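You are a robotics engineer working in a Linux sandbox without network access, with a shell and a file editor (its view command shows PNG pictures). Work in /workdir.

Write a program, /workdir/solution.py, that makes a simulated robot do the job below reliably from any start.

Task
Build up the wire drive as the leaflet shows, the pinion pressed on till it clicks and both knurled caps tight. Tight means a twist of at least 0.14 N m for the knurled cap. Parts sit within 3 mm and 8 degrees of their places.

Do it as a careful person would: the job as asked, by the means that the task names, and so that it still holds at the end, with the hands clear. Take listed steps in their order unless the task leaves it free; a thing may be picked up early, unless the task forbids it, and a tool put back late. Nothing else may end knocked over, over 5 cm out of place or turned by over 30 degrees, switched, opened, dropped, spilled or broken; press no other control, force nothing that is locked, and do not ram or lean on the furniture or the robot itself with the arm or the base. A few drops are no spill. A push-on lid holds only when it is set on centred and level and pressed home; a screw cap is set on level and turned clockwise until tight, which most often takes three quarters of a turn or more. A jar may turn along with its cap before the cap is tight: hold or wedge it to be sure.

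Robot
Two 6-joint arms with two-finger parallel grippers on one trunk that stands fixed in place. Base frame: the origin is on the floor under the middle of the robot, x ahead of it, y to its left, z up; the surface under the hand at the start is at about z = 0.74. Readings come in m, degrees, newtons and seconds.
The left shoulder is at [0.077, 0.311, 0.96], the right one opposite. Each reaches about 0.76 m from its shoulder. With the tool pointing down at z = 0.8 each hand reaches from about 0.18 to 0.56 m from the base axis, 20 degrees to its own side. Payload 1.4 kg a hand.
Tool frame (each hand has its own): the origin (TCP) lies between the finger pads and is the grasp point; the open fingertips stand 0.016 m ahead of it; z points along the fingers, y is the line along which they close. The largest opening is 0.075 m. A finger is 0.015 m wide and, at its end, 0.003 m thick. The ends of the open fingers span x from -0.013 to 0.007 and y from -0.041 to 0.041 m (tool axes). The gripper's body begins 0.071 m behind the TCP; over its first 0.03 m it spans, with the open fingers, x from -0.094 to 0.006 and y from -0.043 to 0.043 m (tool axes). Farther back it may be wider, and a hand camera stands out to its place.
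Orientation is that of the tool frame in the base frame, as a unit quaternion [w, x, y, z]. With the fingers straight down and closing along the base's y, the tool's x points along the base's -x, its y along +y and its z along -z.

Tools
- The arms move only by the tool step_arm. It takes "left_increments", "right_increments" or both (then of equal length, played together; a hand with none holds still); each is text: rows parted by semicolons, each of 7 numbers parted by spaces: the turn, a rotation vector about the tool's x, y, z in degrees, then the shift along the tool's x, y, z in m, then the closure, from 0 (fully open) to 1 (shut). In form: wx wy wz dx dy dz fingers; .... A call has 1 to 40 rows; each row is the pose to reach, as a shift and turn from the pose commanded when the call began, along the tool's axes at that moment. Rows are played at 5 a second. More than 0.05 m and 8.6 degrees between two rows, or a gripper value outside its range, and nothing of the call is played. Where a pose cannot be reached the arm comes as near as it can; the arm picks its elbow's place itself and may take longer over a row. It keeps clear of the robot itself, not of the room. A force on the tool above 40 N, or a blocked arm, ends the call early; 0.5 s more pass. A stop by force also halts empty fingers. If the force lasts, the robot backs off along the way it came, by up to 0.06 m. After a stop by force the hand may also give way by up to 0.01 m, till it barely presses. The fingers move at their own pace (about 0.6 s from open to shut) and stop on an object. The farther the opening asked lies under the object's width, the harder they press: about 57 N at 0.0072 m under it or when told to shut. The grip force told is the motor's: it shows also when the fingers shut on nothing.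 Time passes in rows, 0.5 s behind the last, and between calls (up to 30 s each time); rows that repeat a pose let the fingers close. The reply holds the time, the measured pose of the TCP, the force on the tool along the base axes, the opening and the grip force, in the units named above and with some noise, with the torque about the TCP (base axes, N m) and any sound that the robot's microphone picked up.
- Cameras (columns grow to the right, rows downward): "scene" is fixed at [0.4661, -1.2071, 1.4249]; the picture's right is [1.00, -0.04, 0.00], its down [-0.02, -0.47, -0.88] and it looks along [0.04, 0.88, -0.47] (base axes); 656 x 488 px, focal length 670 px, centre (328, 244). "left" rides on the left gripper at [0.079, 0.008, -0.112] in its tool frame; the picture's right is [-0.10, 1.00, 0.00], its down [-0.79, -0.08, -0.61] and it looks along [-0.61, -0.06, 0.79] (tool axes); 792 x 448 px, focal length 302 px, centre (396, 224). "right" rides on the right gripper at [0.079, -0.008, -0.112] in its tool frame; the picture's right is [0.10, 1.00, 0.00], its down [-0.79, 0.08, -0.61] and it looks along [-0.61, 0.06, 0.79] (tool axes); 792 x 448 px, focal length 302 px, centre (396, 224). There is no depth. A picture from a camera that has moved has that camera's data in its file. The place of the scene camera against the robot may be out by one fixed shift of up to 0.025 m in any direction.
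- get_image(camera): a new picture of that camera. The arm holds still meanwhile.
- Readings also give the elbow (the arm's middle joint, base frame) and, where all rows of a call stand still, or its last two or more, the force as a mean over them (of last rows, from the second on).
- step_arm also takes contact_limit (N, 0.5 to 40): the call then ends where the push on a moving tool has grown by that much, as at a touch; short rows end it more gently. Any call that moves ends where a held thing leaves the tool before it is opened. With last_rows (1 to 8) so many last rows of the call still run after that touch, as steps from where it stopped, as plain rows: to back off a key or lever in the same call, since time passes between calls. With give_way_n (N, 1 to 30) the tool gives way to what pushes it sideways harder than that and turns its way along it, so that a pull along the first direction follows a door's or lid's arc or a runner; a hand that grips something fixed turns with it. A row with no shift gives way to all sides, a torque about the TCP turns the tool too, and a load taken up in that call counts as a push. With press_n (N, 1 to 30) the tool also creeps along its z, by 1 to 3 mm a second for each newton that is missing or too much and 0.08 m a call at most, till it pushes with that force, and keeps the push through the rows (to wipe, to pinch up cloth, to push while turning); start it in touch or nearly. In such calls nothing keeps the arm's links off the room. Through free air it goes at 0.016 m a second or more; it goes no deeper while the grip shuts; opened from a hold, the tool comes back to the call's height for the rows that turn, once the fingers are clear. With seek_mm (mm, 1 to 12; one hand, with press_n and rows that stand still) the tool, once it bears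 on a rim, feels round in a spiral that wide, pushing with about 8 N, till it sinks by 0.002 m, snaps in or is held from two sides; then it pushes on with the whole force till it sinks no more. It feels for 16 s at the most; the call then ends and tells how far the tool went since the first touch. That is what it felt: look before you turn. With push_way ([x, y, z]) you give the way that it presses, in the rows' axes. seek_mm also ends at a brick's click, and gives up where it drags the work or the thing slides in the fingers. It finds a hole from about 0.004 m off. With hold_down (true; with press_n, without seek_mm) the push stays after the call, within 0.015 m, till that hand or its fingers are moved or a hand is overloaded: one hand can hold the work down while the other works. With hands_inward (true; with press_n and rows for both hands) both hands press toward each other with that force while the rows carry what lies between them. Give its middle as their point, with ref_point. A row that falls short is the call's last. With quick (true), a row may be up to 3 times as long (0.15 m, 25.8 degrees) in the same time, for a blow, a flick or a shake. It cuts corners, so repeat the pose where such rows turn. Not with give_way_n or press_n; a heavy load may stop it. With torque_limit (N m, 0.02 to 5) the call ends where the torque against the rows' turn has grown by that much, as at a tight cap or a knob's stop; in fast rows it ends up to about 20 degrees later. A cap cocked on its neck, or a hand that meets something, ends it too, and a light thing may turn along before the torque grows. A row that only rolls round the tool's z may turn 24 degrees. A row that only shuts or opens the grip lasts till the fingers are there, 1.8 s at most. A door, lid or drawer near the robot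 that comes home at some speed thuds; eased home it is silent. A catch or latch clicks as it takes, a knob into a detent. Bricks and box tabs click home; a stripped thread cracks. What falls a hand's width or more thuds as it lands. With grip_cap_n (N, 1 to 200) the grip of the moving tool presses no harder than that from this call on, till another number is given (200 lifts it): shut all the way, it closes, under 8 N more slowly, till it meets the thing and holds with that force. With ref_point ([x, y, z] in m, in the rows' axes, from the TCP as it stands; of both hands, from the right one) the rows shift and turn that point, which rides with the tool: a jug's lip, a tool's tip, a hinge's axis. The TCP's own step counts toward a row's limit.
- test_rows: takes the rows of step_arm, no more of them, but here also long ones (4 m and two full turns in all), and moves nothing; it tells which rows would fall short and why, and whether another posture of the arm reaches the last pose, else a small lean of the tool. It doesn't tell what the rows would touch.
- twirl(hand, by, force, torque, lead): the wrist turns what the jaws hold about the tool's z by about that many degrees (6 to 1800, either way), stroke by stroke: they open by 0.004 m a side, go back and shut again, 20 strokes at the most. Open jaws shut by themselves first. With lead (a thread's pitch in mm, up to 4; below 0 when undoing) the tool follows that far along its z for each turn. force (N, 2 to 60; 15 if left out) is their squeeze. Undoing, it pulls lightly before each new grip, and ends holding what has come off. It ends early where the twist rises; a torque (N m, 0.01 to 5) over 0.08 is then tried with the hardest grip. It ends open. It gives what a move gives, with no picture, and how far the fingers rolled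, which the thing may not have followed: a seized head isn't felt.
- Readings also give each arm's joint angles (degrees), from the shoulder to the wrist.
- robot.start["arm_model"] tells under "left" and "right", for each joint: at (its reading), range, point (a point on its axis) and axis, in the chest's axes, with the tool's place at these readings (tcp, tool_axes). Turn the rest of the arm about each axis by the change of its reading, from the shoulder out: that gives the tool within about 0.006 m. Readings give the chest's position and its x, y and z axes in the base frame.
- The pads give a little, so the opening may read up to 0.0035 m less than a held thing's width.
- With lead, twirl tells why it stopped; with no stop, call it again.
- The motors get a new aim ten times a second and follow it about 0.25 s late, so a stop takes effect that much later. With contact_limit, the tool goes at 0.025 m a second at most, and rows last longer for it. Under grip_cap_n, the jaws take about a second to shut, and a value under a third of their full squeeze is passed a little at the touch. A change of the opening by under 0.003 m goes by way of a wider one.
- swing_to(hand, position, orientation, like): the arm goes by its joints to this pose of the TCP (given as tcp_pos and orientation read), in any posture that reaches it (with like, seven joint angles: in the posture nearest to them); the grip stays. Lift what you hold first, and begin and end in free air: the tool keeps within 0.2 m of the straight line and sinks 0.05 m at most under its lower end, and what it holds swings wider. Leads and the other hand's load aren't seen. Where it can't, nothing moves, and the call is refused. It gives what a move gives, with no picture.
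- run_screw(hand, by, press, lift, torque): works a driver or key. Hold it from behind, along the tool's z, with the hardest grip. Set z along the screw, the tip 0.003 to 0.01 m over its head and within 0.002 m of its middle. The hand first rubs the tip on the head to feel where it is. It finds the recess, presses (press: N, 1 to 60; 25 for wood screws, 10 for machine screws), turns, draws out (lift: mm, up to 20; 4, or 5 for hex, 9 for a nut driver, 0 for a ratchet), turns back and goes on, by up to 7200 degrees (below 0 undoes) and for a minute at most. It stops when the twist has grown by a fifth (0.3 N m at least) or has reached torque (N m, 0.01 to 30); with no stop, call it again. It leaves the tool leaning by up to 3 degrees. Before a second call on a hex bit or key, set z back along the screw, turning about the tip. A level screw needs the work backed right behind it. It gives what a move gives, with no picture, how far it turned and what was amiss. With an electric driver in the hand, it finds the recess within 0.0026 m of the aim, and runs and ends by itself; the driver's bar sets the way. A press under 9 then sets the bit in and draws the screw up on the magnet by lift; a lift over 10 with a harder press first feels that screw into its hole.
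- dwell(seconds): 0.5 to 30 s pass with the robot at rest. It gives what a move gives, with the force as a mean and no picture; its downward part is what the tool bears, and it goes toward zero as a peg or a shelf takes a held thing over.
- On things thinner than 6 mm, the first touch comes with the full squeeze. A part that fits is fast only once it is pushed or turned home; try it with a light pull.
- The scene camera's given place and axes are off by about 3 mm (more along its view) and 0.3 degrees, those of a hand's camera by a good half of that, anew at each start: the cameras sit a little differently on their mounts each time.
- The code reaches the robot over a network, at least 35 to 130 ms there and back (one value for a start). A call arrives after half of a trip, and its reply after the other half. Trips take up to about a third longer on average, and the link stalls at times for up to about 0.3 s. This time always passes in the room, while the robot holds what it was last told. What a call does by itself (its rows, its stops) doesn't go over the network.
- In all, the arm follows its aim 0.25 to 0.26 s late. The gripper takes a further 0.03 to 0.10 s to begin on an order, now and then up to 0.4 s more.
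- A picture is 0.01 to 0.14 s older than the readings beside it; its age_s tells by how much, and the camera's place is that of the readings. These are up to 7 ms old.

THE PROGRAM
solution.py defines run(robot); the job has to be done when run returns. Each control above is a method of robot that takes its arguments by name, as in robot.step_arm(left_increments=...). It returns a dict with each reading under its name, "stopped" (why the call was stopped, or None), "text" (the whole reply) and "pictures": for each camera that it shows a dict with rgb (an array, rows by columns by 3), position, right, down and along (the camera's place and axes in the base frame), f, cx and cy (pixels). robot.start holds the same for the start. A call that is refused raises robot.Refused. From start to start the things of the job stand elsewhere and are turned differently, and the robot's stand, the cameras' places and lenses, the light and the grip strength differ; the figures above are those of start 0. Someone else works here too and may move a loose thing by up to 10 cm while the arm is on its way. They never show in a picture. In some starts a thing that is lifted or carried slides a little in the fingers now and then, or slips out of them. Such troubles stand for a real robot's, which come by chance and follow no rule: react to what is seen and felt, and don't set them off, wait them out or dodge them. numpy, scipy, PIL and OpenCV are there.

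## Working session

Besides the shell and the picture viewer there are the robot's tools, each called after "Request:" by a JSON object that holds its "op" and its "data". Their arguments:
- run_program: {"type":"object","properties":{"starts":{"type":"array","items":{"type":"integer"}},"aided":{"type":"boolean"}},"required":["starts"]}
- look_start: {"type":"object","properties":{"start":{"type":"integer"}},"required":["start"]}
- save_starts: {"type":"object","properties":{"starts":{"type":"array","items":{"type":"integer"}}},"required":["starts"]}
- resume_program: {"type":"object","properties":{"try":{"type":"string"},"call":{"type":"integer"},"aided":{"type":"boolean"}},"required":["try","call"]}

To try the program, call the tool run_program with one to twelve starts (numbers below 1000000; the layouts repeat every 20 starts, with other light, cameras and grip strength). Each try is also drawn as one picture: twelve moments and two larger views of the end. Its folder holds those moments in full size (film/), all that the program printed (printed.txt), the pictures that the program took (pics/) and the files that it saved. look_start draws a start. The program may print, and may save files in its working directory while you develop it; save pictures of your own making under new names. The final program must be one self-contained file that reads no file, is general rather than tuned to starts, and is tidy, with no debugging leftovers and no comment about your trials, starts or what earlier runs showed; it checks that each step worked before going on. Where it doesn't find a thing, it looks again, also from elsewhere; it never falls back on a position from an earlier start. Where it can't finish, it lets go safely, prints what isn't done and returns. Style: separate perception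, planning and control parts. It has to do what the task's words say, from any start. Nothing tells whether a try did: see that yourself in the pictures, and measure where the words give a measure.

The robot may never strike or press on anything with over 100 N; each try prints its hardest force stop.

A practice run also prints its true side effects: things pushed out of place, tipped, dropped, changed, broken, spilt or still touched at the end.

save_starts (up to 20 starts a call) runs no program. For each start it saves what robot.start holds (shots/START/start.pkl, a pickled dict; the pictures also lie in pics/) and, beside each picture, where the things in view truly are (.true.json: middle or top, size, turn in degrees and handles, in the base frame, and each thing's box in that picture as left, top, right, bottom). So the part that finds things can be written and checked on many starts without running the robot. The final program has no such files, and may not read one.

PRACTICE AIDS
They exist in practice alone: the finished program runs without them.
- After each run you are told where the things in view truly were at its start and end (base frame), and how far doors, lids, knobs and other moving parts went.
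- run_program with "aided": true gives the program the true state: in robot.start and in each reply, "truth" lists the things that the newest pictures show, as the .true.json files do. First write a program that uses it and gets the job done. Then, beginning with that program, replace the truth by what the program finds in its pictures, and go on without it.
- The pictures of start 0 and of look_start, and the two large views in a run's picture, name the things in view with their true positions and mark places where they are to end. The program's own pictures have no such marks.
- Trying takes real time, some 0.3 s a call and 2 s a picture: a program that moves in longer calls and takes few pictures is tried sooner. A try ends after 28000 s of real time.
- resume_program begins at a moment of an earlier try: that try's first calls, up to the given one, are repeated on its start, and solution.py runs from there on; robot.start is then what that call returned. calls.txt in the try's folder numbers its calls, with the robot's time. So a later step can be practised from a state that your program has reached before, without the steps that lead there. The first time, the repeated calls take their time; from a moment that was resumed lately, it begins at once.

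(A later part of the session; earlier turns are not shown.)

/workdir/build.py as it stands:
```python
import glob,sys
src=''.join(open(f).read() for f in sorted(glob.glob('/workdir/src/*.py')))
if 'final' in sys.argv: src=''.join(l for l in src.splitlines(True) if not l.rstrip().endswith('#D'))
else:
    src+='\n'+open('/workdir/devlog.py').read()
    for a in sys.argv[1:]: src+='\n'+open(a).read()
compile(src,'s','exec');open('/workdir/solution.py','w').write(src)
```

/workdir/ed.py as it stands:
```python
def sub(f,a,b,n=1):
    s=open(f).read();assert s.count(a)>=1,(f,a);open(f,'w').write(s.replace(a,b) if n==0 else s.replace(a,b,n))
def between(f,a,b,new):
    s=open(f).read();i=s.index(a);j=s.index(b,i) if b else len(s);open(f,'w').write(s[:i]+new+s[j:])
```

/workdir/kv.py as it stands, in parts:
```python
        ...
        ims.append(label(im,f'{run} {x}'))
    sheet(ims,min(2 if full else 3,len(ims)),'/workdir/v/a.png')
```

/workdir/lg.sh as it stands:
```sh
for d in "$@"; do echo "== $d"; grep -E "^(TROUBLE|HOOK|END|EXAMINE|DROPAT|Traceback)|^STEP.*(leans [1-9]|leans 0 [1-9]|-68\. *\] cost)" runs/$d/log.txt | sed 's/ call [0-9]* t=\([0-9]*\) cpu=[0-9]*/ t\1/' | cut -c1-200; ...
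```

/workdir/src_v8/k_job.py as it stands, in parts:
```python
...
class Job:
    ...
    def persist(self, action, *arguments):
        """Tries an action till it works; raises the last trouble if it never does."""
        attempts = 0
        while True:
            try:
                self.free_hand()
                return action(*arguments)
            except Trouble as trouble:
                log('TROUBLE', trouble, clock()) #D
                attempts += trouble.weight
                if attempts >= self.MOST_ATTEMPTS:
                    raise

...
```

```bash
cd /workdir; cp solution.py solution_final_045.py; wc -c runs/045_*/printed.txt; ls runs/045_start163; ls runs/045_start163/pics | head -8; ls runs/045_start163/pics | wc -l; cat runs/045_start163/pics/$(ls runs/045_start163/pics | grep json | sed -n 20p) | head -c 700; df -h /workdir | tail -1
```

```text
0 runs/045_start160/printed.txt
0 runs/045_start161/printed.txt
0 runs/045_start162/printed.txt
0 runs/045_start163/printed.txt
0 runs/045_start164/printed.txt
0 runs/045_start165/printed.txt
0 runs/045_start166/printed.txt
0 runs/045_start167/printed.txt
0 runs/045_start168/printed.txt
0 runs/045_start169/printed.txt
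0 runs/045_start170/printed.txt
0 runs/045_start171/printed.txt
0 total
calls.txt
film
film.png
pics
printed.txt
solution.py
000_left.json
000_left.png
000_right.json
000_right.png
000_scene.json
000_scene.png
003_right.json
003_right.png
264
{"position": [0.365, 0.0327, 0.8498], "right": [-0.808, 0.5867, -0.0526], "down": [0.2779, 0.4583, 0.8443], "along": [0.5195, 0.6675, -0.5334], "f": 301.7, "cx": 396.0, "cy": 224.0, "age_s": 0.018}/dev/vda        252G   11G   71G  14% /
```

View /workdir/runs/045_start164/film.png

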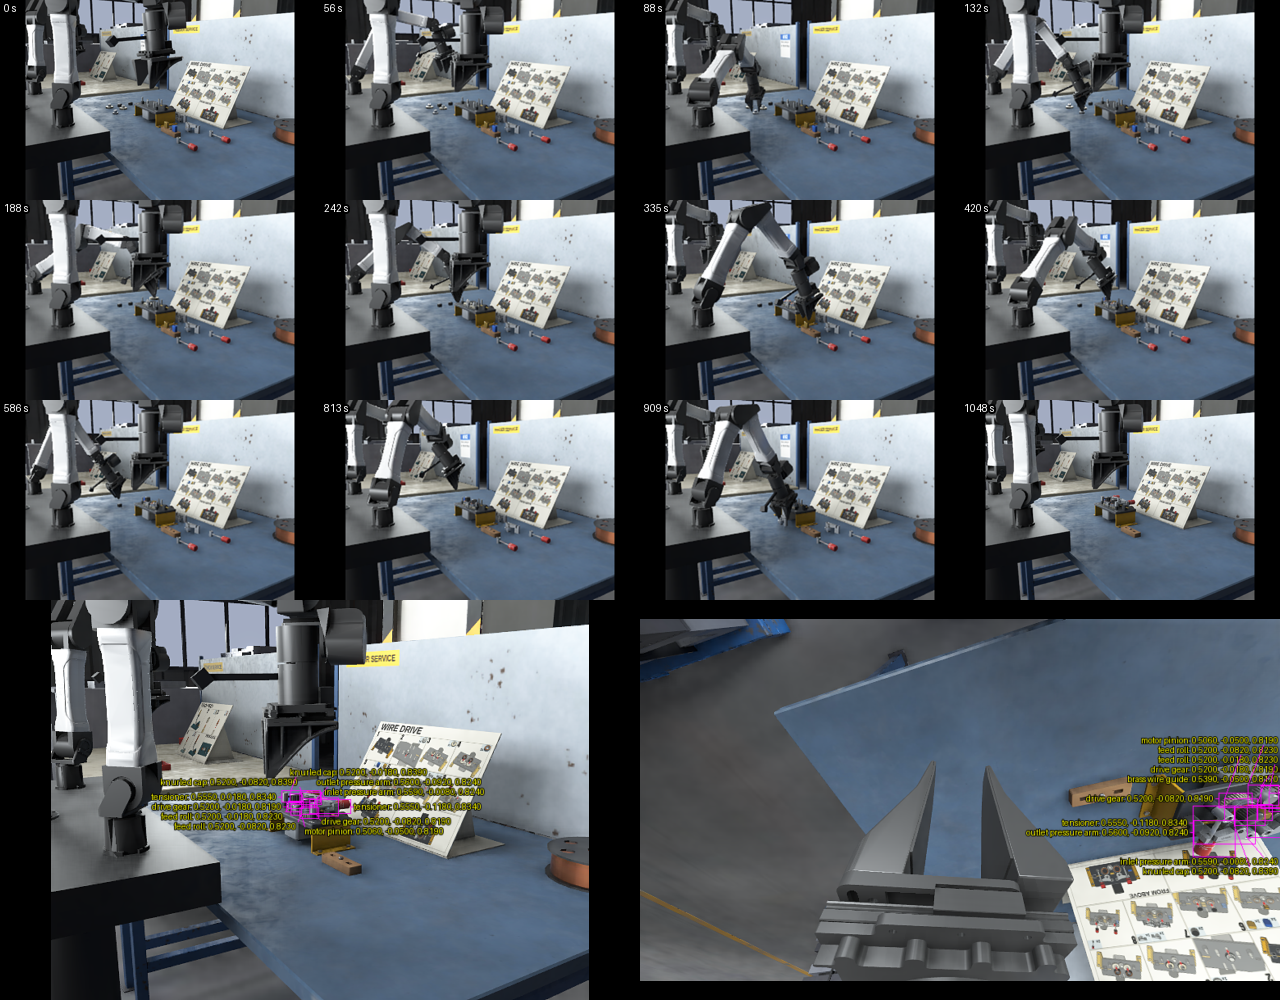

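```bash
cd /workdir; PYTHONPATH=. python - <<'EOF'
from ed import *
sub('src/k_job.py','''                attempts += trouble.weight
''','''                print("Trouble:", trouble)
                attempts += trouble.weight
''')
sub('src/k_job.py','"""Tries an action till it works; raises the last trouble if it never does."""','"""Tries an action till it works, reporting each trouble; raises the last one if it never does."""')
EOF
python build.py final; awk 'length>120' solution.py; diff solution.py solution_final_045.py; rm -rf src_v8; cp -r src src_v8
```

```text
2358c2358
<         """Tries an action till it works, reporting each trouble; raises the last one if it never does."""
---
>         """Tries an action till it works; raises the last trouble if it never does."""
2365d2364
<                 print("Trouble:", trouble)
```

Request:
{"op": "run_program", "data": {"starts": [172,173,174,175,176,177,178,179,180,181,182,183]}}

```text
start 172: the program ran to its end; ended at 789 s after 437 calls; force stops 0; side effects: none; picture: runs/046_start172/film.png
truly, at the start (base frame, m): brass wire guide middle [0.49, -0.235, 0.766], turned -90.0 degrees; blue wire guide middle [0.49, -0.295, 0.766], turned -90.0 degrees; drive gear middle [0.406, 0.09, 0.751], turned -117.0 degrees; feed roll middle [0.566, 0.129, 0.746], turned -75.0 degrees; inlet pressure arm middle [0.636, -0.182, 0.756], turned -81.0 degrees; tensioner middle [0.359, -0.388, 0.751], turned -155.0 degrees; drive gear middle [0.472, 0.245, 0.751], turned -110.0 degrees; feed roll middle [0.653, 0.221, 0.746], turned -110.0 degrees; outlet pressure arm middle [0.632, -0.38, 0.756], turned -55.0 degrees; tensioner middle [0.437, -0.322, 0.751], turned 175.0 degrees; motor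 pinion middle [0.476, 0.138, 0.75], turned -63.0 degrees; knurled cap middle [0.572, 0.231, 0.748], turned -87.0 degrees; knurled cap middle [0.698, 0.313, 0.748], turned -127.0 degrees
truly, at the end (base frame, m): brass wire guide middle [0.539, -0.05, 0.817], turned -89.0 degrees; blue wire guide middle [0.539, 0.042, 0.817], turned -89.0 degrees; drive gear middle [0.52, -0.018, 0.819], turned -138.0 degrees; feed roll middle [0.519, -0.018, 0.823], turned -115.0 degrees; inlet pressure arm middle [0.56, -0.008, 0.824], turned -90.0 degrees; tensioner middle [0.555, 0.018, 0.834], turned -90.0 degrees; drive gear middle [0.52, -0.082, 0.819], turned -140.0 degrees; feed roll middle [0.52, -0.083, 0.823], turned -140.0 degrees; outlet pressure arm middle [0.56, -0.092, 0.824], turned -90.0 degrees; tensioner middle [0.554, -0.118, 0.834], turned -90.0 degrees; motor pinion middle [0.506, -0.05, 0.819], turned -82.0 degrees; knurled cap middle [0.52, -0.018, 0.839], turned -123.0 degrees; knurled cap middle [0.52, -0.082, 0.839], turned -166.0 degrees

start 173: the program ran to its end; ended at 827 s after 443 calls; force stops 0; side effects: none; picture: runs/046_start173/film.png
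truly, at the start (base frame, m): brass wire guide middle [0.49, -0.235, 0.766], turned -90.0 degrees; blue wire guide middle [0.49, -0.295, 0.766], turned -90.0 degrees; drive gear middle [0.415, 0.197, 0.751], turned -76.0 degrees; inlet pressure arm middle [0.595, -0.269, 0.756], turned -72.0 degrees; tensioner middle [0.364, -0.292, 0.751], turned 168.0 degrees; drive gear middle [0.391, 0.265, 0.751], turned -102.0 degrees; feed roll middle [0.625, 0.191, 0.746], turned -85.0 degrees; outlet pressure arm middle [0.736, -0.371, 0.756], turned -120.0 degrees; tensioner middle [0.513, -0.445, 0.751], turned -147.0 degrees; motor pinion middle [0.442, 0.081, 0.75], turned -114.0 degrees; knurled cap middle [0.495, 0.207, 0.748], turned -55.0 degrees; knurled cap middle [0.577, 0.31, 0.748], turned -87.0 degrees
truly, at the end (base frame, m): brass wire guide middle [0.539, -0.05, 0.817], turned -90.0 degrees; blue wire guide middle [0.539, 0.042, 0.817], turned -89.0 degrees; drive gear middle [0.52, -0.082, 0.819], turned -106.0 degrees; feed roll middle [0.52, -0.082, 0.823], turned -117.0 degrees; inlet pressure arm middle [0.56, -0.009, 0.824], turned -90.0 degrees; tensioner middle [0.555, -0.118, 0.834], turned -90.0 degrees; drive gear middle [0.52, -0.018, 0.819], turned -132.0 degrees; feed roll middle [0.52, -0.018, 0.823], turned 154.0 degrees; outlet pressure arm middle [0.56, -0.092, 0.824], turned -89.0 degrees; tensioner middle [0.555, 0.017, 0.834], turned -91.0 degrees; motor pinion middle [0.506, -0.05, 0.819], turned -134.0 degrees; knurled cap middle [0.52, -0.082, 0.839], turned -75.0 degrees; knurled cap middle [0.52, -0.018, 0.839], turned -127.0 degrees
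Trouble: the part slipped out of the fingers

start 174: the program ran to its end; ended at 1040 s after 547 calls; force stops 0; side effects: none; picture: runs/046_start174/film.png
truly, at the start (base frame, m): brass wire guide middle [0.49, -0.235, 0.766], turned -90.0 degrees; blue wire guide middle [0.49, -0.295, 0.766], turned -90.0 degrees; drive gear middle [0.401, 0.165, 0.751], turned -63.0 degrees; feed roll middle [0.44, 0.071, 0.746], turned -111.0 degrees; inlet pressure arm middle [0.568, -0.249, 0.756], turned -82.0 degrees; tensioner middle [0.397, -0.306, 0.751], turned 168.0 degrees; drive gear middle [0.509, 0.267, 0.751], turned -71.0 degrees; feed roll middle [0.557, 0.166, 0.746], turned -123.0 degrees; outlet pressure arm middle [0.603, -0.381, 0.756], turned -83.0 degrees; tensioner middle [0.515, -0.437, 0.751], turned 165.0 degrees; motor pinion middle [0.497, 0.147, 0.75], turned -77.0 degrees; knurled cap middle [0.69, 0.261, 0.748], turned -89.0 degrees; knurled cap middle [0.47, 0.366, 0.748], turned -71.0 degrees
truly, at the end (base frame, m): brass wire guide middle [0.539, -0.05, 0.817], turned -90.0 degrees; blue wire guide middle [0.539, 0.042, 0.817], turned -91.0 degrees; drive gear middle [0.52, -0.082, 0.819], turned -93.0 degrees; feed roll middle [0.52, -0.083, 0.823], turned -130.0 degrees; inlet pressure arm middle [0.559, -0.008, 0.824], turned -89.0 degrees; tensioner middle [0.555, -0.119, 0.834], turned -91.0 degrees; drive gear middle [0.52, -0.018, 0.819], turned -100.0 degrees; feed roll middle [0.52, -0.018, 0.823], turned -163.0 degrees; outlet pressure arm middle [0.56, -0.092, 0.824], turned -89.0 degrees; tensioner middle [0.555, 0.018, 0.834], turned -90.0 degrees; motor pinion middle [0.506, -0.05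, 0.819], turned -88.0 degrees; knurled cap middle [0.52, -0.082, 0.839], turned -134.0 degrees; knurled cap middle [0.52, -0.018, 0.839], turned -119.0 degrees
Trouble: the part slipped out of the fingers
Trouble: the part slipped out of the fingers

start 175: the program ran to its end; ended at 798 s after 419 calls; force stops 0; side effects: none; picture: runs/046_start175/film.png
truly, at the start (base frame, m): brass wire guide middle [0.49, -0.235, 0.766], turned -90.0 degrees; blue wire guide middle [0.49, -0.295, 0.766], turned -90.0 degrees; drive gear middle [0.548, 0.178, 0.751], turned -80.0 degrees; feed roll middle [0.441, 0.089, 0.746], turned -109.0 degrees; inlet pressure arm middle [0.645, -0.157, 0.756], turned -95.0 degrees; tensioner middle [0.413, -0.371, 0.751], turned 151.0 degrees; drive gear middle [0.41, 0.238, 0.751], turned -64.0 degrees; feed roll middle [0.646, 0.226, 0.746], turned -122.0 degrees; outlet pressure arm middle [0.612, -0.273, 0.756], turned -104.0 degrees; tensioner middle [0.527, -0.417, 0.751], turned 175.0 degrees; motor pinion middle [0.455, 0.144, 0.75], turned -100.0 degrees; knurled cap middle [0.554, 0.246, 0.748], turned -82.0 degrees; knurled cap middle [0.501, 0.282, 0.748], turned -125.0 degrees
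truly, at the end (base frame, m): brass wire guide middle [0.539, -0.05, 0.817], turned -91.0 degrees; blue wire guide middle [0.539, 0.042, 0.817], turned -89.0 degrees; drive gear middle [0.52, -0.082, 0.819], turned -102.0 degrees; feed roll middle [0.52, -0.017, 0.823], turned -117.0 degrees; inlet pressure arm middle [0.56, -0.008, 0.824], turned -90.0 degrees; tensioner middle [0.555, -0.119, 0.834], turned -91.0 degrees; drive gear middle [0.52, -0.018, 0.819], turned -84.0 degrees; feed roll middle [0.52, -0.083, 0.823], turned -154.0 degrees; outlet pressure arm middle [0.56, -0.092, 0.824], turned -90.0 degrees; tensioner middle [0.555, 0.018, 0.834], turned -90.0 degrees; motor pinion middle [0.506, -0.05, 0.819], turned -120.0 degrees; knurled cap middle [0.52, -0.018, 0.839], turned -103.0 degrees; knurled cap middle [0.52, -0.082, 0.839], turned -164.0 degrees
Trouble: the part is no longer where it was

start 176: the program ran to its end; ended at 824 s after 433 calls; force stops 0; side effects: none; picture: runs/046_start176/film.png
truly, at the start (base frame, m): brass wire guide middle [0.49, -0.235, 0.766], turned -90.0 degrees; blue wire guide middle [0.49, -0.295, 0.766], turned -90.0 degrees; drive gear middle [0.379, 0.207, 0.751], turned -109.0 degrees; feed roll middle [0.578, 0.142, 0.746], turned -76.0 degrees; inlet pressure arm middle [0.646, -0.258, 0.756], turned -95.0 degrees; tensioner middle [0.413, -0.408, 0.751], turned -154.0 degrees; drive gear middle [0.481, 0.285, 0.751], turned -90.0 degrees; feed roll middle [0.571, 0.225, 0.746], turned -90.0 degrees; outlet pressure arm middle [0.68, -0.376, 0.756], turned -66.0 degrees; tensioner middle [0.515, -0.393, 0.751], turned 166.0 degrees; motor pinion middle [0.457, 0.127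, 0.75], turned -77.0 degrees; knurled cap middle [0.467, 0.216, 0.748], turned -130.0 degrees; knurled cap middle [0.584, 0.378, 0.748], turned -119.0 degrees
truly, at the end (base frame, m): brass wire guide middle [0.539, -0.05, 0.817], turned -90.0 degrees; blue wire guide middle [0.539, 0.042, 0.817], turned -90.0 degrees; drive gear middle [0.52, -0.082, 0.819], turned -139.0 degrees; feed roll middle [0.52, -0.082, 0.823], turned -96.0 degrees; inlet pressure arm middle [0.56, -0.009, 0.824], turned -90.0 degrees; tensioner middle [0.555, 0.018, 0.834], turned -90.0 degrees; drive gear middle [0.52, -0.018, 0.819], turned -131.0 degrees; feed roll middle [0.52, -0.018, 0.823], turned -140.0 degrees; outlet pressure arm middle [0.56, -0.092, 0.824], turned -91.0 degrees; tensioner middle [0.554, -0.118, 0.834], turned -91.0 degrees; motor pinion middle [0.506, -0.05, 0.819], turned -96.0 degrees; knurled cap middle [0.52, -0.018, 0.839], turned -150.0 degrees; knurled cap middle [0.52, -0.082, 0.839], turned 177.0 degrees
Trouble: the part is no longer where it was
Trouble: the part is no longer where it was

start 177: the program ran to its end; ended at 1320 s after 864 calls; force stops 0; side effects: none; picture: runs/046_start177/film.png
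truly, at the start (base frame, m): brass wire guide middle [0.49, -0.235, 0.766], turned -90.0 degrees; blue wire guide middle [0.49, -0.295, 0.766], turned -90.0 degrees; drive gear middle [0.448, 0.133, 0.751], turned -96.0 degrees; feed roll middle [0.606, 0.117, 0.746], turned -85.0 degrees; inlet pressure arm middle [0.569, -0.274, 0.756], turned -117.0 degrees; tensioner middle [0.393, -0.37, 0.751], turned 158.0 degrees; drive gear middle [0.543, 0.169, 0.751], turned -71.0 degrees; feed roll middle [0.67, 0.225, 0.746], turned -87.0 degrees; outlet pressure arm middle [0.604, -0.379, 0.756], turned -82.0 degrees; tensioner middle [0.538, -0.44, 0.751], turned 169.0 degrees; motor pinion middle [0.383, 0.037, 0.75], turned -94.0 degrees; knurled cap middle [0.483, 0.206, 0.748], turned -95.0 degrees; knurled cap middle [0.529, 0.379, 0.748], turned -72.0 degrees
truly, at the end (base frame, m): brass wire guide middle [0.539, -0.05, 0.817], turned -90.0 degrees; blue wire guide middle [0.539, 0.042, 0.817], turned -90.0 degrees; drive gear middle [0.52, -0.018, 0.819], turned -115.0 degrees; feed roll middle [0.519, -0.018, 0.823], turned -124.0 degrees; inlet pressure arm middle [0.561, -0.008, 0.824], turned -92.0 degrees; tensioner middle [0.555, -0.118, 0.834], turned -90.0 degrees; drive gear middle [0.52, -0.082, 0.819], turned -102.0 degrees; feed roll middle [0.52, -0.082, 0.823], turned -126.0 degrees; outlet pressure arm middle [0.56, -0.092, 0.824], turned -89.0 degrees; tensioner middle [0.555, 0.018, 0.834], turned -90.0 degrees; motor pinion middle [0.506, -0.05, 0.819], turned 136.0 degrees; knurled cap middle [0.52, -0.082, 0.839], turned -123.0 degrees; knurled cap middle [0.52, -0.018, 0.839], turned -110.0 degrees
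Trouble: the part slipped out of the fingers
Trouble: the part does not go onto its seat
Trouble: a pose is out of reach
Trouble: a pose is out of reach
Trouble: the part does not go onto its seat
Trouble: a pose is out of reach
Trouble: a pose is out of reach

start 178: the program ran to its end; ended at 827 s after 449 calls; force stops 0; side effects: none; picture: runs/046_start178/film.png
truly, at the start (base frame, m): brass wire guide middle [0.49, -0.235, 0.766], turned -90.0 degrees; blue wire guide middle [0.49, -0.295, 0.766], turned -90.0 degrees; drive gear middle [0.42, 0.103, 0.751], turned -104.0 degrees; feed roll middle [0.596, 0.153, 0.746], turned -119.0 degrees; inlet pressure arm middle [0.597, -0.263, 0.756], turned -79.0 degrees; tensioner middle [0.427, -0.289, 0.751], turned -166.0 degrees; drive gear middle [0.516, 0.197, 0.751], turned -54.0 degrees; feed roll middle [0.663, 0.199, 0.746], turned -99.0 degrees; outlet pressure arm middle [0.724, -0.369, 0.756], turned -103.0 degrees; tensioner middle [0.535, -0.443, 0.751], turned -168.0 degrees; motor pinion middle [0.401, 0.016, 0.75], turned -88.0 degrees; knurled cap middle [0.598, 0.215, 0.748], turned -104.0 degrees; knurled cap middle [0.466, 0.284, 0.748], turned -116.0 degrees
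truly, at the end (base frame, m): brass wire guide middle [0.539, -0.05, 0.817], turned -90.0 degrees; blue wire guide middle [0.539, 0.042, 0.817], turned -91.0 degrees; drive gear middle [0.52, -0.018, 0.819], turned -124.0 degrees; feed roll middle [0.52, -0.018, 0.823], turned -160.0 degrees; inlet pressure arm middle [0.559, -0.009, 0.824], turned -89.0 degrees; tensioner middle [0.555, -0.118, 0.834], turned -90.0 degrees; drive gear middle [0.52, -0.082, 0.819], turned -85.0 degrees; feed roll middle [0.52, -0.082, 0.823], turned -129.0 degrees; outlet pressure arm middle [0.559, -0.092, 0.824], turned -90.0 degrees; tensioner middle [0.555, 0.018, 0.834], turned -90.0 degrees; motor pinion middle [0.506, -0.05, 0.819], turned -8.0 degrees; knurled cap middle [0.52, -0.018, 0.839], turned -134.0 degrees; knurled cap middle [0.52, -0.082, 0.839], turned -171.0 degrees

start 179: the program ran to its end; ended at 827 s after 446 calls; force stops 0; side effects: none; picture: runs/046_start179/film.png
truly, at the start (base frame, m): brass wire guide middle [0.49, -0.235, 0.766], turned -90.0 degrees; blue wire guide middle [0.49, -0.295, 0.766], turned -90.0 degrees; drive gear middle [0.459, 0.13, 0.751], turned -69.0 degrees; feed roll middle [0.461, 0.02, 0.746], turned -119.0 degrees; inlet pressure arm middle [0.61, -0.256, 0.756], turned -77.0 degrees; tensioner middle [0.419, -0.341, 0.751], turned -179.0 degrees; drive gear middle [0.366, 0.184, 0.751], turned -121.0 degrees; feed roll middle [0.615, 0.192, 0.746], turned -88.0 degrees; outlet pressure arm middle [0.679, -0.388, 0.756], turned -82.0 degrees; tensioner middle [0.498, -0.385, 0.751], turned 179.0 degrees; knurled cap middle [0.448, 0.198, 0.748], turned -80.0 degrees; knurled cap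 middle [0.547, 0.388, 0.748], turned -73.0 degrees
truly, at the end (base frame, m): brass wire guide middle [0.539, -0.05, 0.817], turned -90.0 degrees; blue wire guide middle [0.539, 0.042, 0.817], turned -90.0 degrees; drive gear middle [0.52, -0.018, 0.819], turned -88.0 degrees; feed roll middle [0.519, -0.082, 0.823], turned -160.0 degrees; inlet pressure arm middle [0.559, -0.008, 0.824], turned -89.0 degrees; tensioner middle [0.555, -0.118, 0.834], turned -90.0 degrees; drive gear middle [0.52, -0.082, 0.819], turned -151.0 degrees; feed roll middle [0.52, -0.017, 0.823], turned -137.0 degrees; outlet pressure arm middle [0.56, -0.092, 0.824], turned -90.0 degrees; tensioner middle [0.555, 0.018, 0.834], turned -90.0 degrees; motor pinion middle [0.506, -0.05, 0.819], turned -83.0 degrees; knurled cap middle [0.52, -0.082, 0.839], turned -114.0 degrees; knurled cap middle [0.52, -0.018, 0.839], turned -123.0 degrees

start 180: the program ran to its end; ended at 883 s after 482 calls; force stops 0; side effects: none; picture: runs/046_start180/film.png
truly, at the start (base frame, m): brass wire guide middle [0.49, -0.235, 0.766], turned -90.0 degrees; blue wire guide middle [0.49, -0.295, 0.766], turned -90.0 degrees; drive gear middle [0.429, 0.21, 0.751], turned -58.0 degrees; feed roll middle [0.441, 0.043, 0.746], turned -86.0 degrees; inlet pressure arm middle [0.632, -0.236, 0.756], turned -100.0 degrees; tensioner middle [0.452, -0.426, 0.751], turned 146.0 degrees; drive gear middle [0.525, 0.18, 0.751], turned -112.0 degrees; feed roll middle [0.592, 0.178, 0.746], turned -76.0 degrees; outlet pressure arm middle [0.625, -0.413, 0.756], turned -111.0 degrees; tensioner middle [0.556, -0.295, 0.751], turned 156.0 degrees; motor pinion middle [0.438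, 0.101, 0.75], turned -95.0 degrees; knurled cap middle [0.47, 0.285, 0.748], turned -114.0 degrees; knurled cap middle [0.658, 0.375, 0.748], turned -64.0 degrees
truly, at the end (base frame, m): brass wire guide middle [0.539, -0.05, 0.817], turned -90.0 degrees; blue wire guide middle [0.539, 0.042, 0.817], turned -89.0 degrees; drive gear middle [0.52, -0.018, 0.819], turned -77.0 degrees; feed roll middle [0.52, -0.082, 0.823], turned -96.0 degrees; inlet pressure arm middle [0.56, -0.008, 0.824], turned -90.0 degrees; tensioner middle [0.555, 0.018, 0.834], turned -90.0 degrees; drive gear middle [0.52, -0.082, 0.819], turned -131.0 degrees; feed roll middle [0.519, -0.018, 0.823], turned -116.0 degrees; outlet pressure arm middle [0.56, -0.092, 0.824], turned -90.0 degrees; tensioner middle [0.555, -0.118, 0.834], turned -90.0 degrees; motor pinion middle [0.506, -0.05, 0.819], turned -97.0 degrees; knurled cap middle [0.52, -0.018, 0.839], turned -153.0 degrees; knurled cap middle [0.52, -0.082, 0.839], turned -116.0 degrees
Trouble: the part is no longer where it was
Trouble: the fingers missed the part

start 181: the program ran to its end; ended at 975 s after 512 calls; force stops 1, the hardest at 40 N; side effects: none; picture: runs/046_start181/film.png
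truly, at the start (base frame, m): brass wire guide middle [0.49, -0.235, 0.766], turned -90.0 degrees; blue wire guide middle [0.49, -0.295, 0.766], turned -90.0 degrees; drive gear middle [0.412, 0.193, 0.751], turned -112.0 degrees; feed roll middle [0.564, 0.145, 0.746], turned -94.0 degrees; inlet pressure arm middle [0.616, -0.213, 0.756], turned -116.0 degrees; tensioner middle [0.463, -0.384, 0.751], turned -157.0 degrees; drive gear middle [0.502, 0.266, 0.751], turned -124.0 degrees; feed roll middle [0.643, 0.189, 0.746], turned -92.0 degrees; outlet pressure arm middle [0.638, -0.322, 0.756], turned -77.0 degrees; tensioner middle [0.565, -0.33, 0.751], turned -176.0 degrees; motor pinion middle [0.458, 0.014, 0.75], turned -67.0 degrees; knurled cap middle [0.581, 0.22, 0.748], turned -75.0 degrees; knurled cap middle [0.661, 0.354, 0.748], turned -99.0 degrees
truly, at the end (base frame, m): brass wire guide middle [0.539, -0.05, 0.817], turned -90.0 degrees; blue wire guide middle [0.539, 0.042, 0.817], turned -91.0 degrees; drive gear middle [0.52, -0.082, 0.819], turned -142.0 degrees; feed roll middle [0.52, -0.083, 0.823], turned -114.0 degrees; inlet pressure arm middle [0.559, -0.008, 0.824], turned -88.0 degrees; tensioner middle [0.554, 0.018, 0.834], turned 90.0 degrees; drive gear middle [0.52, -0.018, 0.819], turned -153.0 degrees; feed roll middle [0.519, -0.018, 0.823], turned -141.0 degrees; outlet pressure arm middle [0.56, -0.092, 0.824], turned -90.0 degrees; tensioner middle [0.555, -0.118, 0.834], turned -90.0 degrees; motor pinion middle [0.506, -0.05, 0.819], turned 76.0 degrees; knurled cap middle [0.52, -0.018, 0.839], turned -95.0 degrees; knurled cap middle [0.52, -0.082, 0.839], turned -148.0 degrees
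Trouble: the part is no longer where it was
Trouble: the part slipped out of the fingers
Trouble: the part slipped out of the fingers
Trouble: the arm met something on its way

start 182: the program ran to its end; ended at 826 s after 452 calls; force stops 0; side effects: none; picture: runs/046_start182/film.png
truly, at the start (base frame, m): brass wire guide middle [0.49, -0.235, 0.766], turned -90.0 degrees; blue wire guide middle [0.49, -0.295, 0.766], turned -90.0 degrees; drive gear middle [0.466, 0.221, 0.751], turned -60.0 degrees; feed roll middle [0.55, 0.125, 0.746], turned -77.0 degrees; tensioner middle [0.495, -0.456, 0.751], turned 170.0 degrees; drive gear middle [0.475, 0.298, 0.751], turned -99.0 degrees; feed roll middle [0.61, 0.213, 0.746], turned -89.0 degrees; outlet pressure arm middle [0.705, -0.311, 0.756], turned -93.0 degrees; tensioner middle [0.602, -0.427, 0.751], turned 158.0 degrees; motor pinion middle [0.443, 0.12, 0.75], turned -124.0 degrees; knurled cap middle [0.536, 0.297, 0.748], turned -95.0 degrees; knurled cap middle [0.513, 0.357, 0.748], turned -72.0 degrees
truly, at the end (base frame, m): brass wire guide middle [0.539, -0.05, 0.817], turned -89.0 degrees; blue wire guide middle [0.539, 0.042, 0.817], turned -90.0 degrees; drive gear middle [0.52, -0.018, 0.819], turned -80.0 degrees; feed roll middle [0.519, -0.018, 0.823], turned -116.0 degrees; inlet pressure arm middle [0.559, -0.008, 0.824], turned -89.0 degrees; tensioner middle [0.555, 0.018, 0.834], turned -90.0 degrees; drive gear middle [0.52, -0.082, 0.819], turned -141.0 degrees; feed roll middle [0.52, -0.083, 0.823], turned -122.0 degrees; outlet pressure arm middle [0.56, -0.092, 0.824], turned -90.0 degrees; tensioner middle [0.555, -0.118, 0.834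], turned -90.0 degrees; motor pinion middle [0.506, -0.05, 0.819], turned -144.0 degrees; knurled cap middle [0.52, -0.082, 0.839], turned -150.0 degrees; knurled cap middle [0.52, -0.018, 0.839], turned -112.0 degrees
Trouble: the part is no longer where it was

start 183: the program ran to its end; ended at 880 s after 472 calls; force stops 0; side effects: none; picture: runs/046_start183/film.png
truly, at the start (base frame, m): brass wire guide middle [0.49, -0.235, 0.766], turned -90.0 degrees; blue wire guide middle [0.49, -0.295, 0.766], turned -90.0 degrees; drive gear middle [0.545, 0.119, 0.751], turned -81.0 degrees; feed roll middle [0.627, 0.133, 0.746], turned -82.0 degrees; inlet pressure arm middle [0.572, -0.27, 0.756], turned -77.0 degrees; tensioner middle [0.417, -0.287, 0.751], turned -152.0 degrees; drive gear middle [0.387, 0.185, 0.751], turned -107.0 degrees; feed roll middle [0.569, 0.217, 0.746], turned -107.0 degrees; outlet pressure arm middle [0.708, -0.339, 0.756], turned -70.0 degrees; tensioner middle [0.564, -0.389, 0.751], turned 165.0 degrees; motor pinion middle [0.435, 0.119, 0.75], turned -95.0 degrees; knurled cap middle [0.474, 0.238, 0.748], turned -96.0 degrees; knurled cap middle [0.546, 0.303, 0.748], turned -94.0 degrees
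truly, at the end (base frame, m): brass wire guide middle [0.539, -0.05, 0.817], turned -90.0 degrees; blue wire guide middle [0.539, 0.042, 0.817], turned -90.0 degrees; drive gear middle [0.52, -0.018, 0.819], turned -101.0 degrees; feed roll middle [0.521, -0.082, 0.823], turned -102.0 degrees; inlet pressure arm middle [0.559, -0.009, 0.824], turned -89.0 degrees; tensioner middle [0.555, 0.018, 0.834], turned -90.0 degrees; drive gear middle [0.52, -0.082, 0.819], turned -137.0 degrees; feed roll middle [0.52, -0.018, 0.823], turned -157.0 degrees; outlet pressure arm middle [0.56, -0.092, 0.824], turned -90.0 degrees; tensioner middle [0.554, -0.118, 0.834], turned -90.0 degrees; motor pinion middle [0.506, -0.05, 0.819], turned -112.0 degrees; knurled cap middle [0.52, -0.082, 0.839], turned -139.0 degrees; knurled cap middle [0.52, -0.018, 0.839], turned -134.0 degrees
Trouble: the fingers missed the part
```

```bash
cd /workdir; cp solution.py solution_final_046.py; cat > pv.py <<'EOF'
"""pv.py run cols scale n n n : sheet of a try's own pictures, turned upright"""
import sys,glob,cv2,numpy as np
run,cols,sc=sys.argv[1],int(sys.argv[2]),float(sys.argv[3]);fs=sorted(glob.glob(f'/workdir/runs/{run}/pics/*.png'));ims=[]
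sel=[]
for a in sys.argv[4:]:
    lo,hi=(a.split('-')*2)[:2];sel+=[f for f in fs if int(lo)<=int(f.split('/')[-1][:3])<=int(hi)]
for f in sel:
    im=cv2.resize(cv2.imread(f)[::-1,::-1],None,fx=sc,fy=sc,interpolation=cv2.INTER_AREA if sc<1 else cv2.INTER_CUBIC)
    cv2.putText(im,f.split('/')[-1][:5],(4,16),0,0.5,(0,255,255),1);ims.append(im)
while len(ims)%cols: ims.append(ims[0]*0)
cv2.imwrite('/workdir/v/a.png',np.vstack([np.hstack(ims[i:i+cols]) for i in range(0,len(ims),cols)]))
EOF
python pv.py 046_start181 5 0.4 395-512; awk '$1>=440' runs/046_start181/calls.txt | awk '{printf "%s:%s%s ", $1,$2,substr($4,1,2)}'
```

```text
440:849.6ge 441:852.4st 442:852.5ge 443:857.8st 444:857.8ge 445:872.1st 446:872.2ge 447:873.7st 448:873.7ge 449:876.0st 450:876.9st 451:877.0ge 452:878.4st 453:884.2st 454:884.3ge 455:886.2st 456:887.0st 457:888.0st 458:889.8st 459:892.7st 460:892.7ge 461:897.2st 462:897.2ge 463:901.1st 464:901.2ge 465:907.4st 466:907.4ge 467:920.6st 468:920.6ge 469:922.4st 470:922.4ge 471:924.6st 472:925.4st 473:926.4st 474:926.5ge 475:927.8st 476:931.2st 477:931.2ge 478:932.9st 479:933.0ge 480:934.1st 481:935.9st 482:936.0ge 483:938.1st 484:938.9st 485:939.9st 486:941.6st 487:941.7ge 488:945.9st 489:946.0ge 490:947.6st 491:947.6ge 492:949.8st 493:950.5st 494:951.3st 495:952.7st 496:952.8ge 497:954.1st 498:958.4st 499:958.5ge 500:960.3st 501:960.3ge 502:961.4st 503:962.2st 504:962.9st 505:964.3st 506:964.4ge 507:966.7st 508:967.5st 509:968.5st 510:970.3st 511:970.3ge 512:975.0st 
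```

View /workdir/v/a.png

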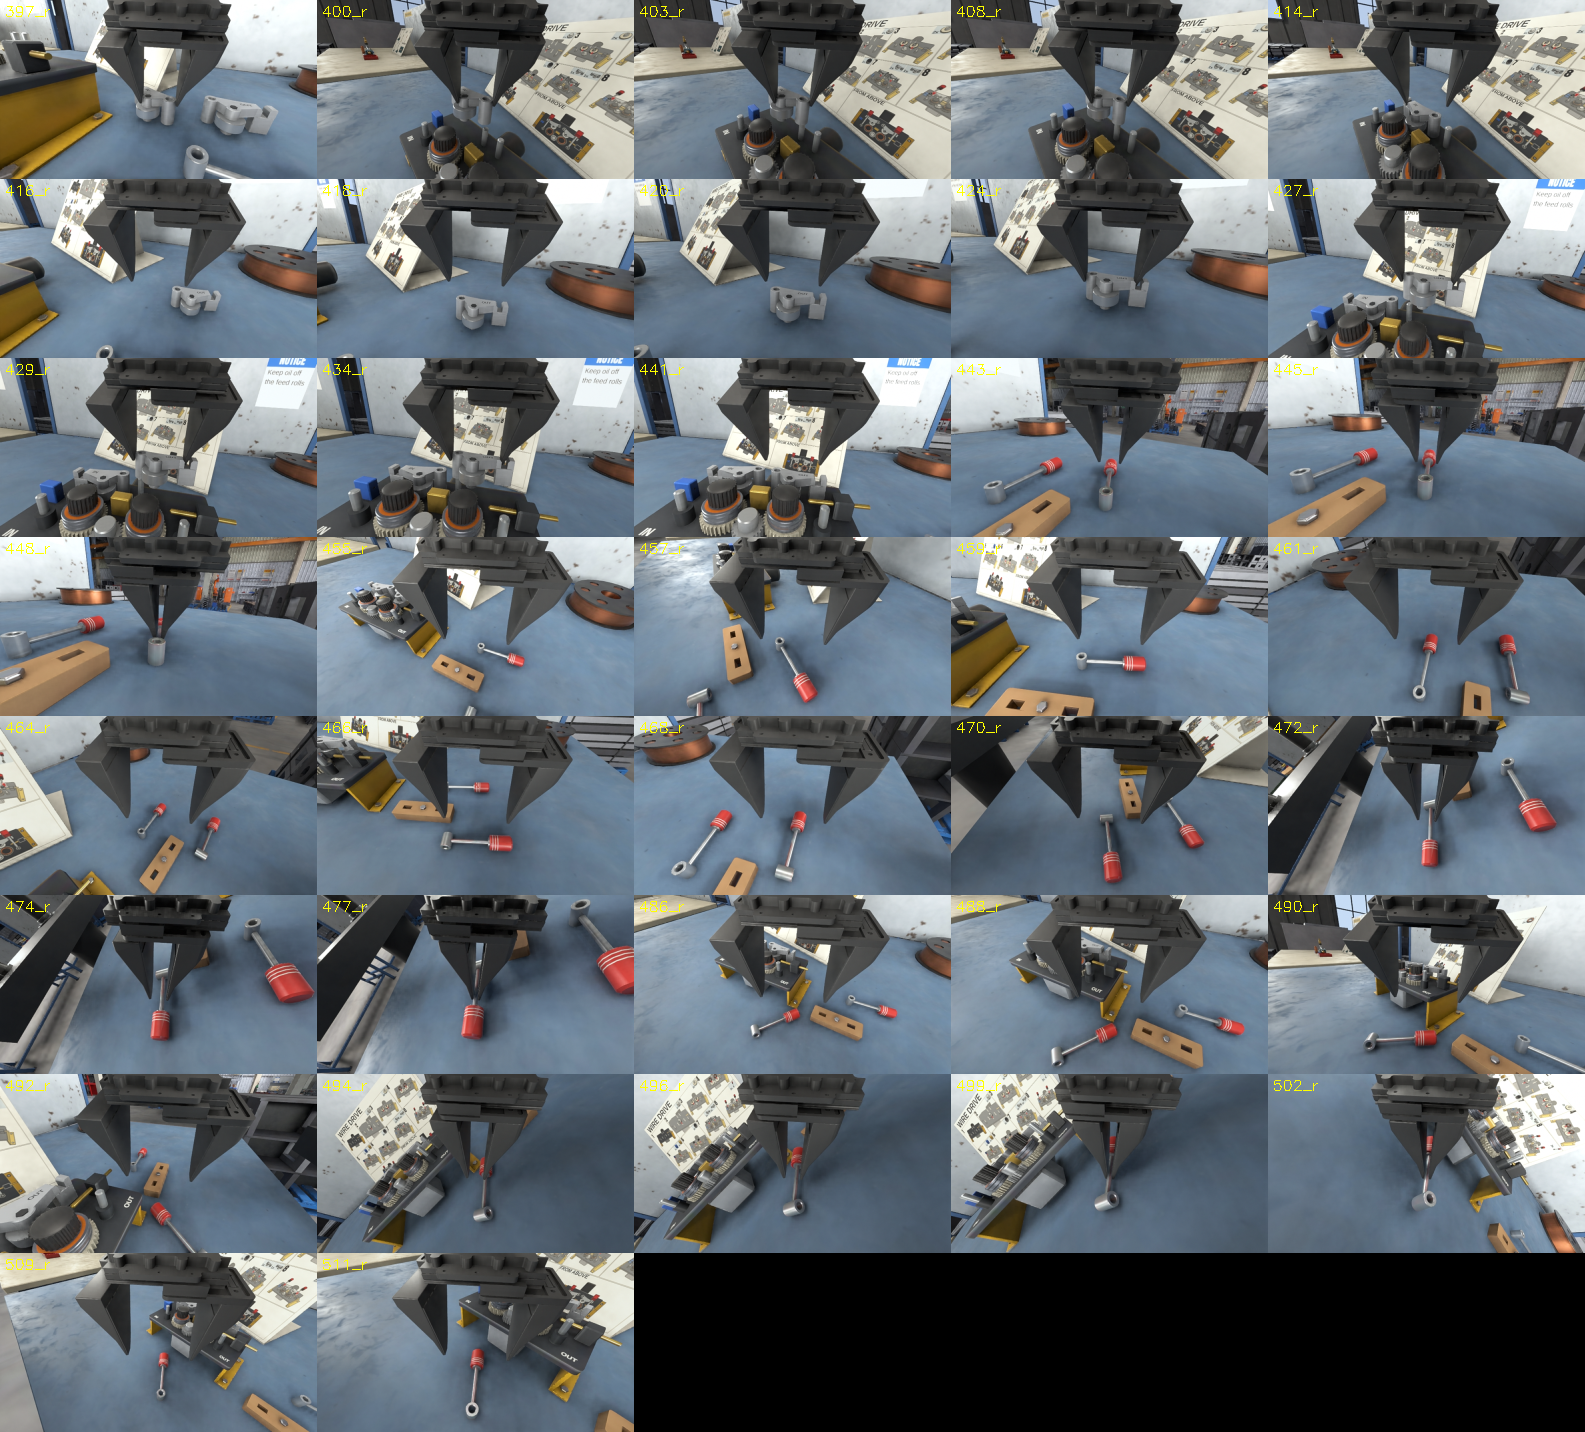

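```bash
cd /workdir; python build.py
```

```text
(no output)
```

Request:
{"op": "run_program", "data": {"starts": [177,181]}}

```text
start 177: the program ran to its end; ended at 1303 s after 667 calls; force stops 0; side effects: none; picture: runs/047_start177/film.png
truly, at the start (base frame, m): brass wire guide middle [0.49, -0.235, 0.766], turned -90.0 degrees; blue wire guide middle [0.49, -0.295, 0.766], turned -90.0 degrees; drive gear middle [0.448, 0.133, 0.751], turned -96.0 degrees; feed roll middle [0.606, 0.117, 0.746], turned -85.0 degrees; inlet pressure arm middle [0.569, -0.274, 0.756], turned -117.0 degrees; tensioner middle [0.393, -0.37, 0.751], turned 158.0 degrees; drive gear middle [0.543, 0.169, 0.751], turned -71.0 degrees; feed roll middle [0.67, 0.225, 0.746], turned -87.0 degrees; outlet pressure arm middle [0.604, -0.379, 0.756], turned -82.0 degrees; tensioner middle [0.538, -0.44, 0.751], turned 169.0 degrees; motor pinion middle [0.383, 0.037, 0.75], turned -94.0 degrees; knurled cap middle [0.483, 0.206, 0.748], turned -95.0 degrees; knurled cap middle [0.529, 0.379, 0.748], turned -72.0 degrees
truly, at the end (base frame, m): brass wire guide middle [0.539, -0.05, 0.817], turned 90.0 degrees; blue wire guide middle [0.539, 0.042, 0.817], turned -92.0 degrees; drive gear middle [0.52, -0.018, 0.819], turned -115.0 degrees; feed roll middle [0.519, -0.018, 0.823], turned -125.0 degrees; inlet pressure arm middle [0.559, -0.009, 0.824], turned -88.0 degrees; tensioner middle [0.555, -0.118, 0.834], turned -90.0 degrees; drive gear middle [0.52, -0.082, 0.819], turned -101.0 degrees; feed roll middle [0.52, -0.082, 0.823], turned -117.0 degrees; outlet pressure arm middle [0.56, -0.092, 0.824], turned -90.0 degrees; tensioner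 middle [0.555, 0.018, 0.834], turned -90.0 degrees; motor pinion middle [0.506, -0.05, 0.819], turned -114.0 degrees; knurled cap middle [0.52, -0.082, 0.839], turned -124.0 degrees; knurled cap middle [0.52, -0.018, 0.839], turned -112.0 degrees
Trouble: the part slipped out of the fingers
Trouble: the grip does not suit the part as it lies
Trouble: the part cannot be brought to its seat
Trouble: the part slipped out of the fingers

start 181: the program ran to its end; ended at 907 s after 499 calls; force stops 0; side effects: none; picture: runs/047_start181/film.png
truly, at the start (base frame, m): brass wire guide middle [0.49, -0.235, 0.766], turned -90.0 degrees; blue wire guide middle [0.49, -0.295, 0.766], turned -90.0 degrees; drive gear middle [0.412, 0.193, 0.751], turned -112.0 degrees; feed roll middle [0.564, 0.145, 0.746], turned -94.0 degrees; inlet pressure arm middle [0.616, -0.213, 0.756], turned -116.0 degrees; tensioner middle [0.463, -0.384, 0.751], turned -157.0 degrees; drive gear middle [0.502, 0.266, 0.751], turned -124.0 degrees; feed roll middle [0.643, 0.189, 0.746], turned -92.0 degrees; outlet pressure arm middle [0.638, -0.322, 0.756], turned -77.0 degrees; tensioner middle [0.565, -0.33, 0.751], turned -176.0 degrees; motor pinion middle [0.458, 0.014, 0.75], turned -67.0 degrees; knurled cap middle [0.581, 0.22, 0.748], turned -75.0 degrees; knurled cap middle [0.661, 0.354, 0.748], turned -99.0 degrees
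truly, at the end (base frame, m): brass wire guide middle [0.539, -0.05, 0.817], turned -90.0 degrees; blue wire guide middle [0.539, 0.042, 0.817], turned -90.0 degrees; drive gear middle [0.52, -0.082, 0.819], turned -142.0 degrees; feed roll middle [0.519, -0.082, 0.823], turned -125.0 degrees; inlet pressure arm middle [0.558, -0.009, 0.824], turned -87.0 degrees; tensioner middle [0.555, 0.018, 0.834], turned -90.0 degrees; drive gear middle [0.52, -0.018, 0.819], turned -153.0 degrees; feed roll middle [0.519, -0.018, 0.823], turned -142.0 degrees; outlet pressure arm middle [0.56, -0.092, 0.824], turned -88.0 degrees; tensioner middle [0.554, -0.118, 0.834], turned -90.0 degrees; motor pinion middle [0.506, -0.05, 0.819], turned 73.0 degrees; knurled cap middle [0.52, -0.018, 0.839], turned -95.0 degrees; knurled cap middle [0.52, -0.082, 0.839], turned -147.0 degrees
Trouble: the part slipped out of the fingers
Trouble: the part is no longer where it was
```

```bash
cd /workdir; cp solution_final_046.py solution.py; ./lg.sh 047_start177 | cut -c1-170; ls runs/046_start177/pics | grep png | sed 's/\.png//;s/_right/r/;s/_left/l/' | tr '\n' ' '
```

```text
== 047_start177
TROUBLE the part slipped out of the fingers t256
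EXAMINE brass wire guide [  24.5 -133.8  -58.2] 3 [74, 7, 71, 5, 33, 29] [  24.5 -133.3  -59.8] lean 96.6  t281
HOOK brass wire guide right [  31.7 -128.3  -57.9] [-84.8  -5.9   0. ] t281
EXAMINE brass wire guide [ -50.1 -147.1  -63.2] 3 [71, 69, 69, 68, 72, -1] [ -50.3 -147.3  -61.7] lean 90.8  t353
STEP brass wire guide right hold 11 0 -85 leans 91 90 yaws 27 100 from [ -42.4 -143.3  -61.5] to [-140.  -160.   -61.1] cost 302 t353
TROUBLE the grip does not suit the part as it lies t366
STEP brass wire guide right hold 12 0 -90 leans 91 90 yaws 28 100 from [ -42.8 -144.3  -61.5] to [-140. -160.  -62.] cost 301 t366
EXAMINE brass wire guide [-137.5 -169.7  -62.1] 3 [67, 81, 75, 37, 80, 28] [-137.1 -169.2  -61.3] lean 95.0  t404
STEP brass wire guide right hold 6 0 -55 leans 95 10 yaws 106 100 from [-138.7 -160.5  -58.9] to [-140.  -160.   -60.7] cost 132 t404
EXAMINE brass wire guide [-134.5 -179.5  -62.7] 3 [68, 82, 72, 83, 84, 82] [-134.4 -180.1  -63.3] lean 94.1  t452
STEP brass wire guide right hold 6 0 -55 leans 94 10 yaws 107 100 from [-136.1 -171.4  -59.1] to [-140.  -160.   -60.7] cost 133 t452
EXAMINE brass wire guide [-140.  -178.4  -53.8] 3 [64, 32, 68, 39, 70, 65] [-135.6 -178.6  -63.4] lean 93.1  t501
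STEP brass wire guide right hold 6 0 -55 leans 93 10 yaws 104 100 from [-137.4 -170.   -60.2] to [-140.  -160.   -60.7] cost 131 t501
EXAMINE brass wire guide [-135.8 -179.9  -64.1] 3 [84, 70, 81, 67, 81, 74] [-136.6 -181.3  -61.9] lean 96.8  t549
STEP brass wire guide right hold 6 0 -60 leans 97 15 yaws 105 100 from [-138.1 -172.6  -58.1] to [-140.  -160.   -60.6] cost 141 t549
TROUBLE the part cannot be brought to its seat t578
EXAMINE brass wire guide [-138.8 -178.2  -59.7] 3 [83, 69, 83, 72, 83, 34] [-136.7 -178.3  -63. ] lean 95.3  t597
STEP brass wire guide right hold 6 0 -55 leans 95 10 yaws 107 100 from [-138.4 -169.6  -58.8] to [-140.  -160.   -60.7] cost 135 t597
EXAMINE brass wire guide [-137.1 -178.1  -65.1] 3 [60, 79, 68, 41, 74, 60] [-138.1 -179.7  -62. ] lean 95.2  t645
STEP brass wire guide right hold 6 0 -55 leans 95 10 yaws 107 100 from [-139.6 -171.1  -58.6] to [-140.  -160.   -60.7] cost 134 t645
TROUBLE the part slipped out of the fingers t666
EXAMINE brass wire guide [-127.5 -205.3  -57.5] 3 [68, 75, 80, 32, 80, 85] [-124.6 -205.1  -62.5] lean 91.3  t689
STEP brass wire guide right hold 6 0 -50 leans 91 5 yaws 100 80 from [-125.6 -196.3  -60.8] to [-140.  -220.   -60.9] cost 126 t689
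EXAMINE brass wire guide [-141.  -216.3  -53.2] 3 [97, 45, 97, 15, 97, 3] [-140.9 -216.2  -51. ] lean 0.6  t741
END t1303
000l 000r 000_scene 003r 006r 008r 011r 013r 016r 018r 022l 026l 028l 031l 033l 036l 038l 043r 045r 049r 053r 055r 058r 066r 068r 071r 075r 077r 081r 087r 091l 093l 096l 100l 102l 107l 111l 114l 120l 122l 124l 128l 131l 133l 139l 144l 146l 149l 153l 161l 163l 165l 168l 170l 172l 177l 180l 182l 188l 193l 198r 200r 203r 206r 209r 213r 216r 221r 227r 229r 231r 234r 237r 240r 245r 250r 254l 256l 259l 262l 264l 267l 271l 273l 276l 281l 284l 289l 294l 297r 363r 367l 369l 372l 376l 378l 381l 385l 388r 439r 442r 444r 447r 450r 452r 457r 463r 465r 467r 470r 474r 476r 481r 487r 489r 491r 494r 497r 499r 502r 506r 512r 516r 519r 523r 526r 530r 535r 539r 542r 545r 551r 555r 558r 563r 569r 571r 574r 577r 579r 583r 588r 590r 595r 599r 604r 608r 610r 613r 618r 622r 626r 632r 634r 637r 640r 642r 647r 651r 653r 658r 662r 667r 672r 677r 683r 689r 691r 694r 697r 699r 704r 708r 713r 718r 720r 724r 729r 732r 735r 739r 744r 748r 753r 756r 761r 766r 772r 774r 777r 780r 782r 786r 790r 792r 796r 800r 802r 807r 811r 813r 816r 821r 823r 828r 832r 836r 842r 844r 847r 850r 852r 857r 861r 863r 868r 873r 875r 881r 883r 886r 889r 891r 894r 899r 901r 903r 906r 909r 911r 915r 921r 
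```

```bash
cd /workdir; python pv.py 046_start177 5 0.4 442 447 450 452 457 463 465 470 474 487 489 491 494 497 499 506 512 530 563 569 574 577 590 626 632 637 640 683 694 699 720 766 777 786 802 821 836 844 861 881
```

```text
(no output)
```

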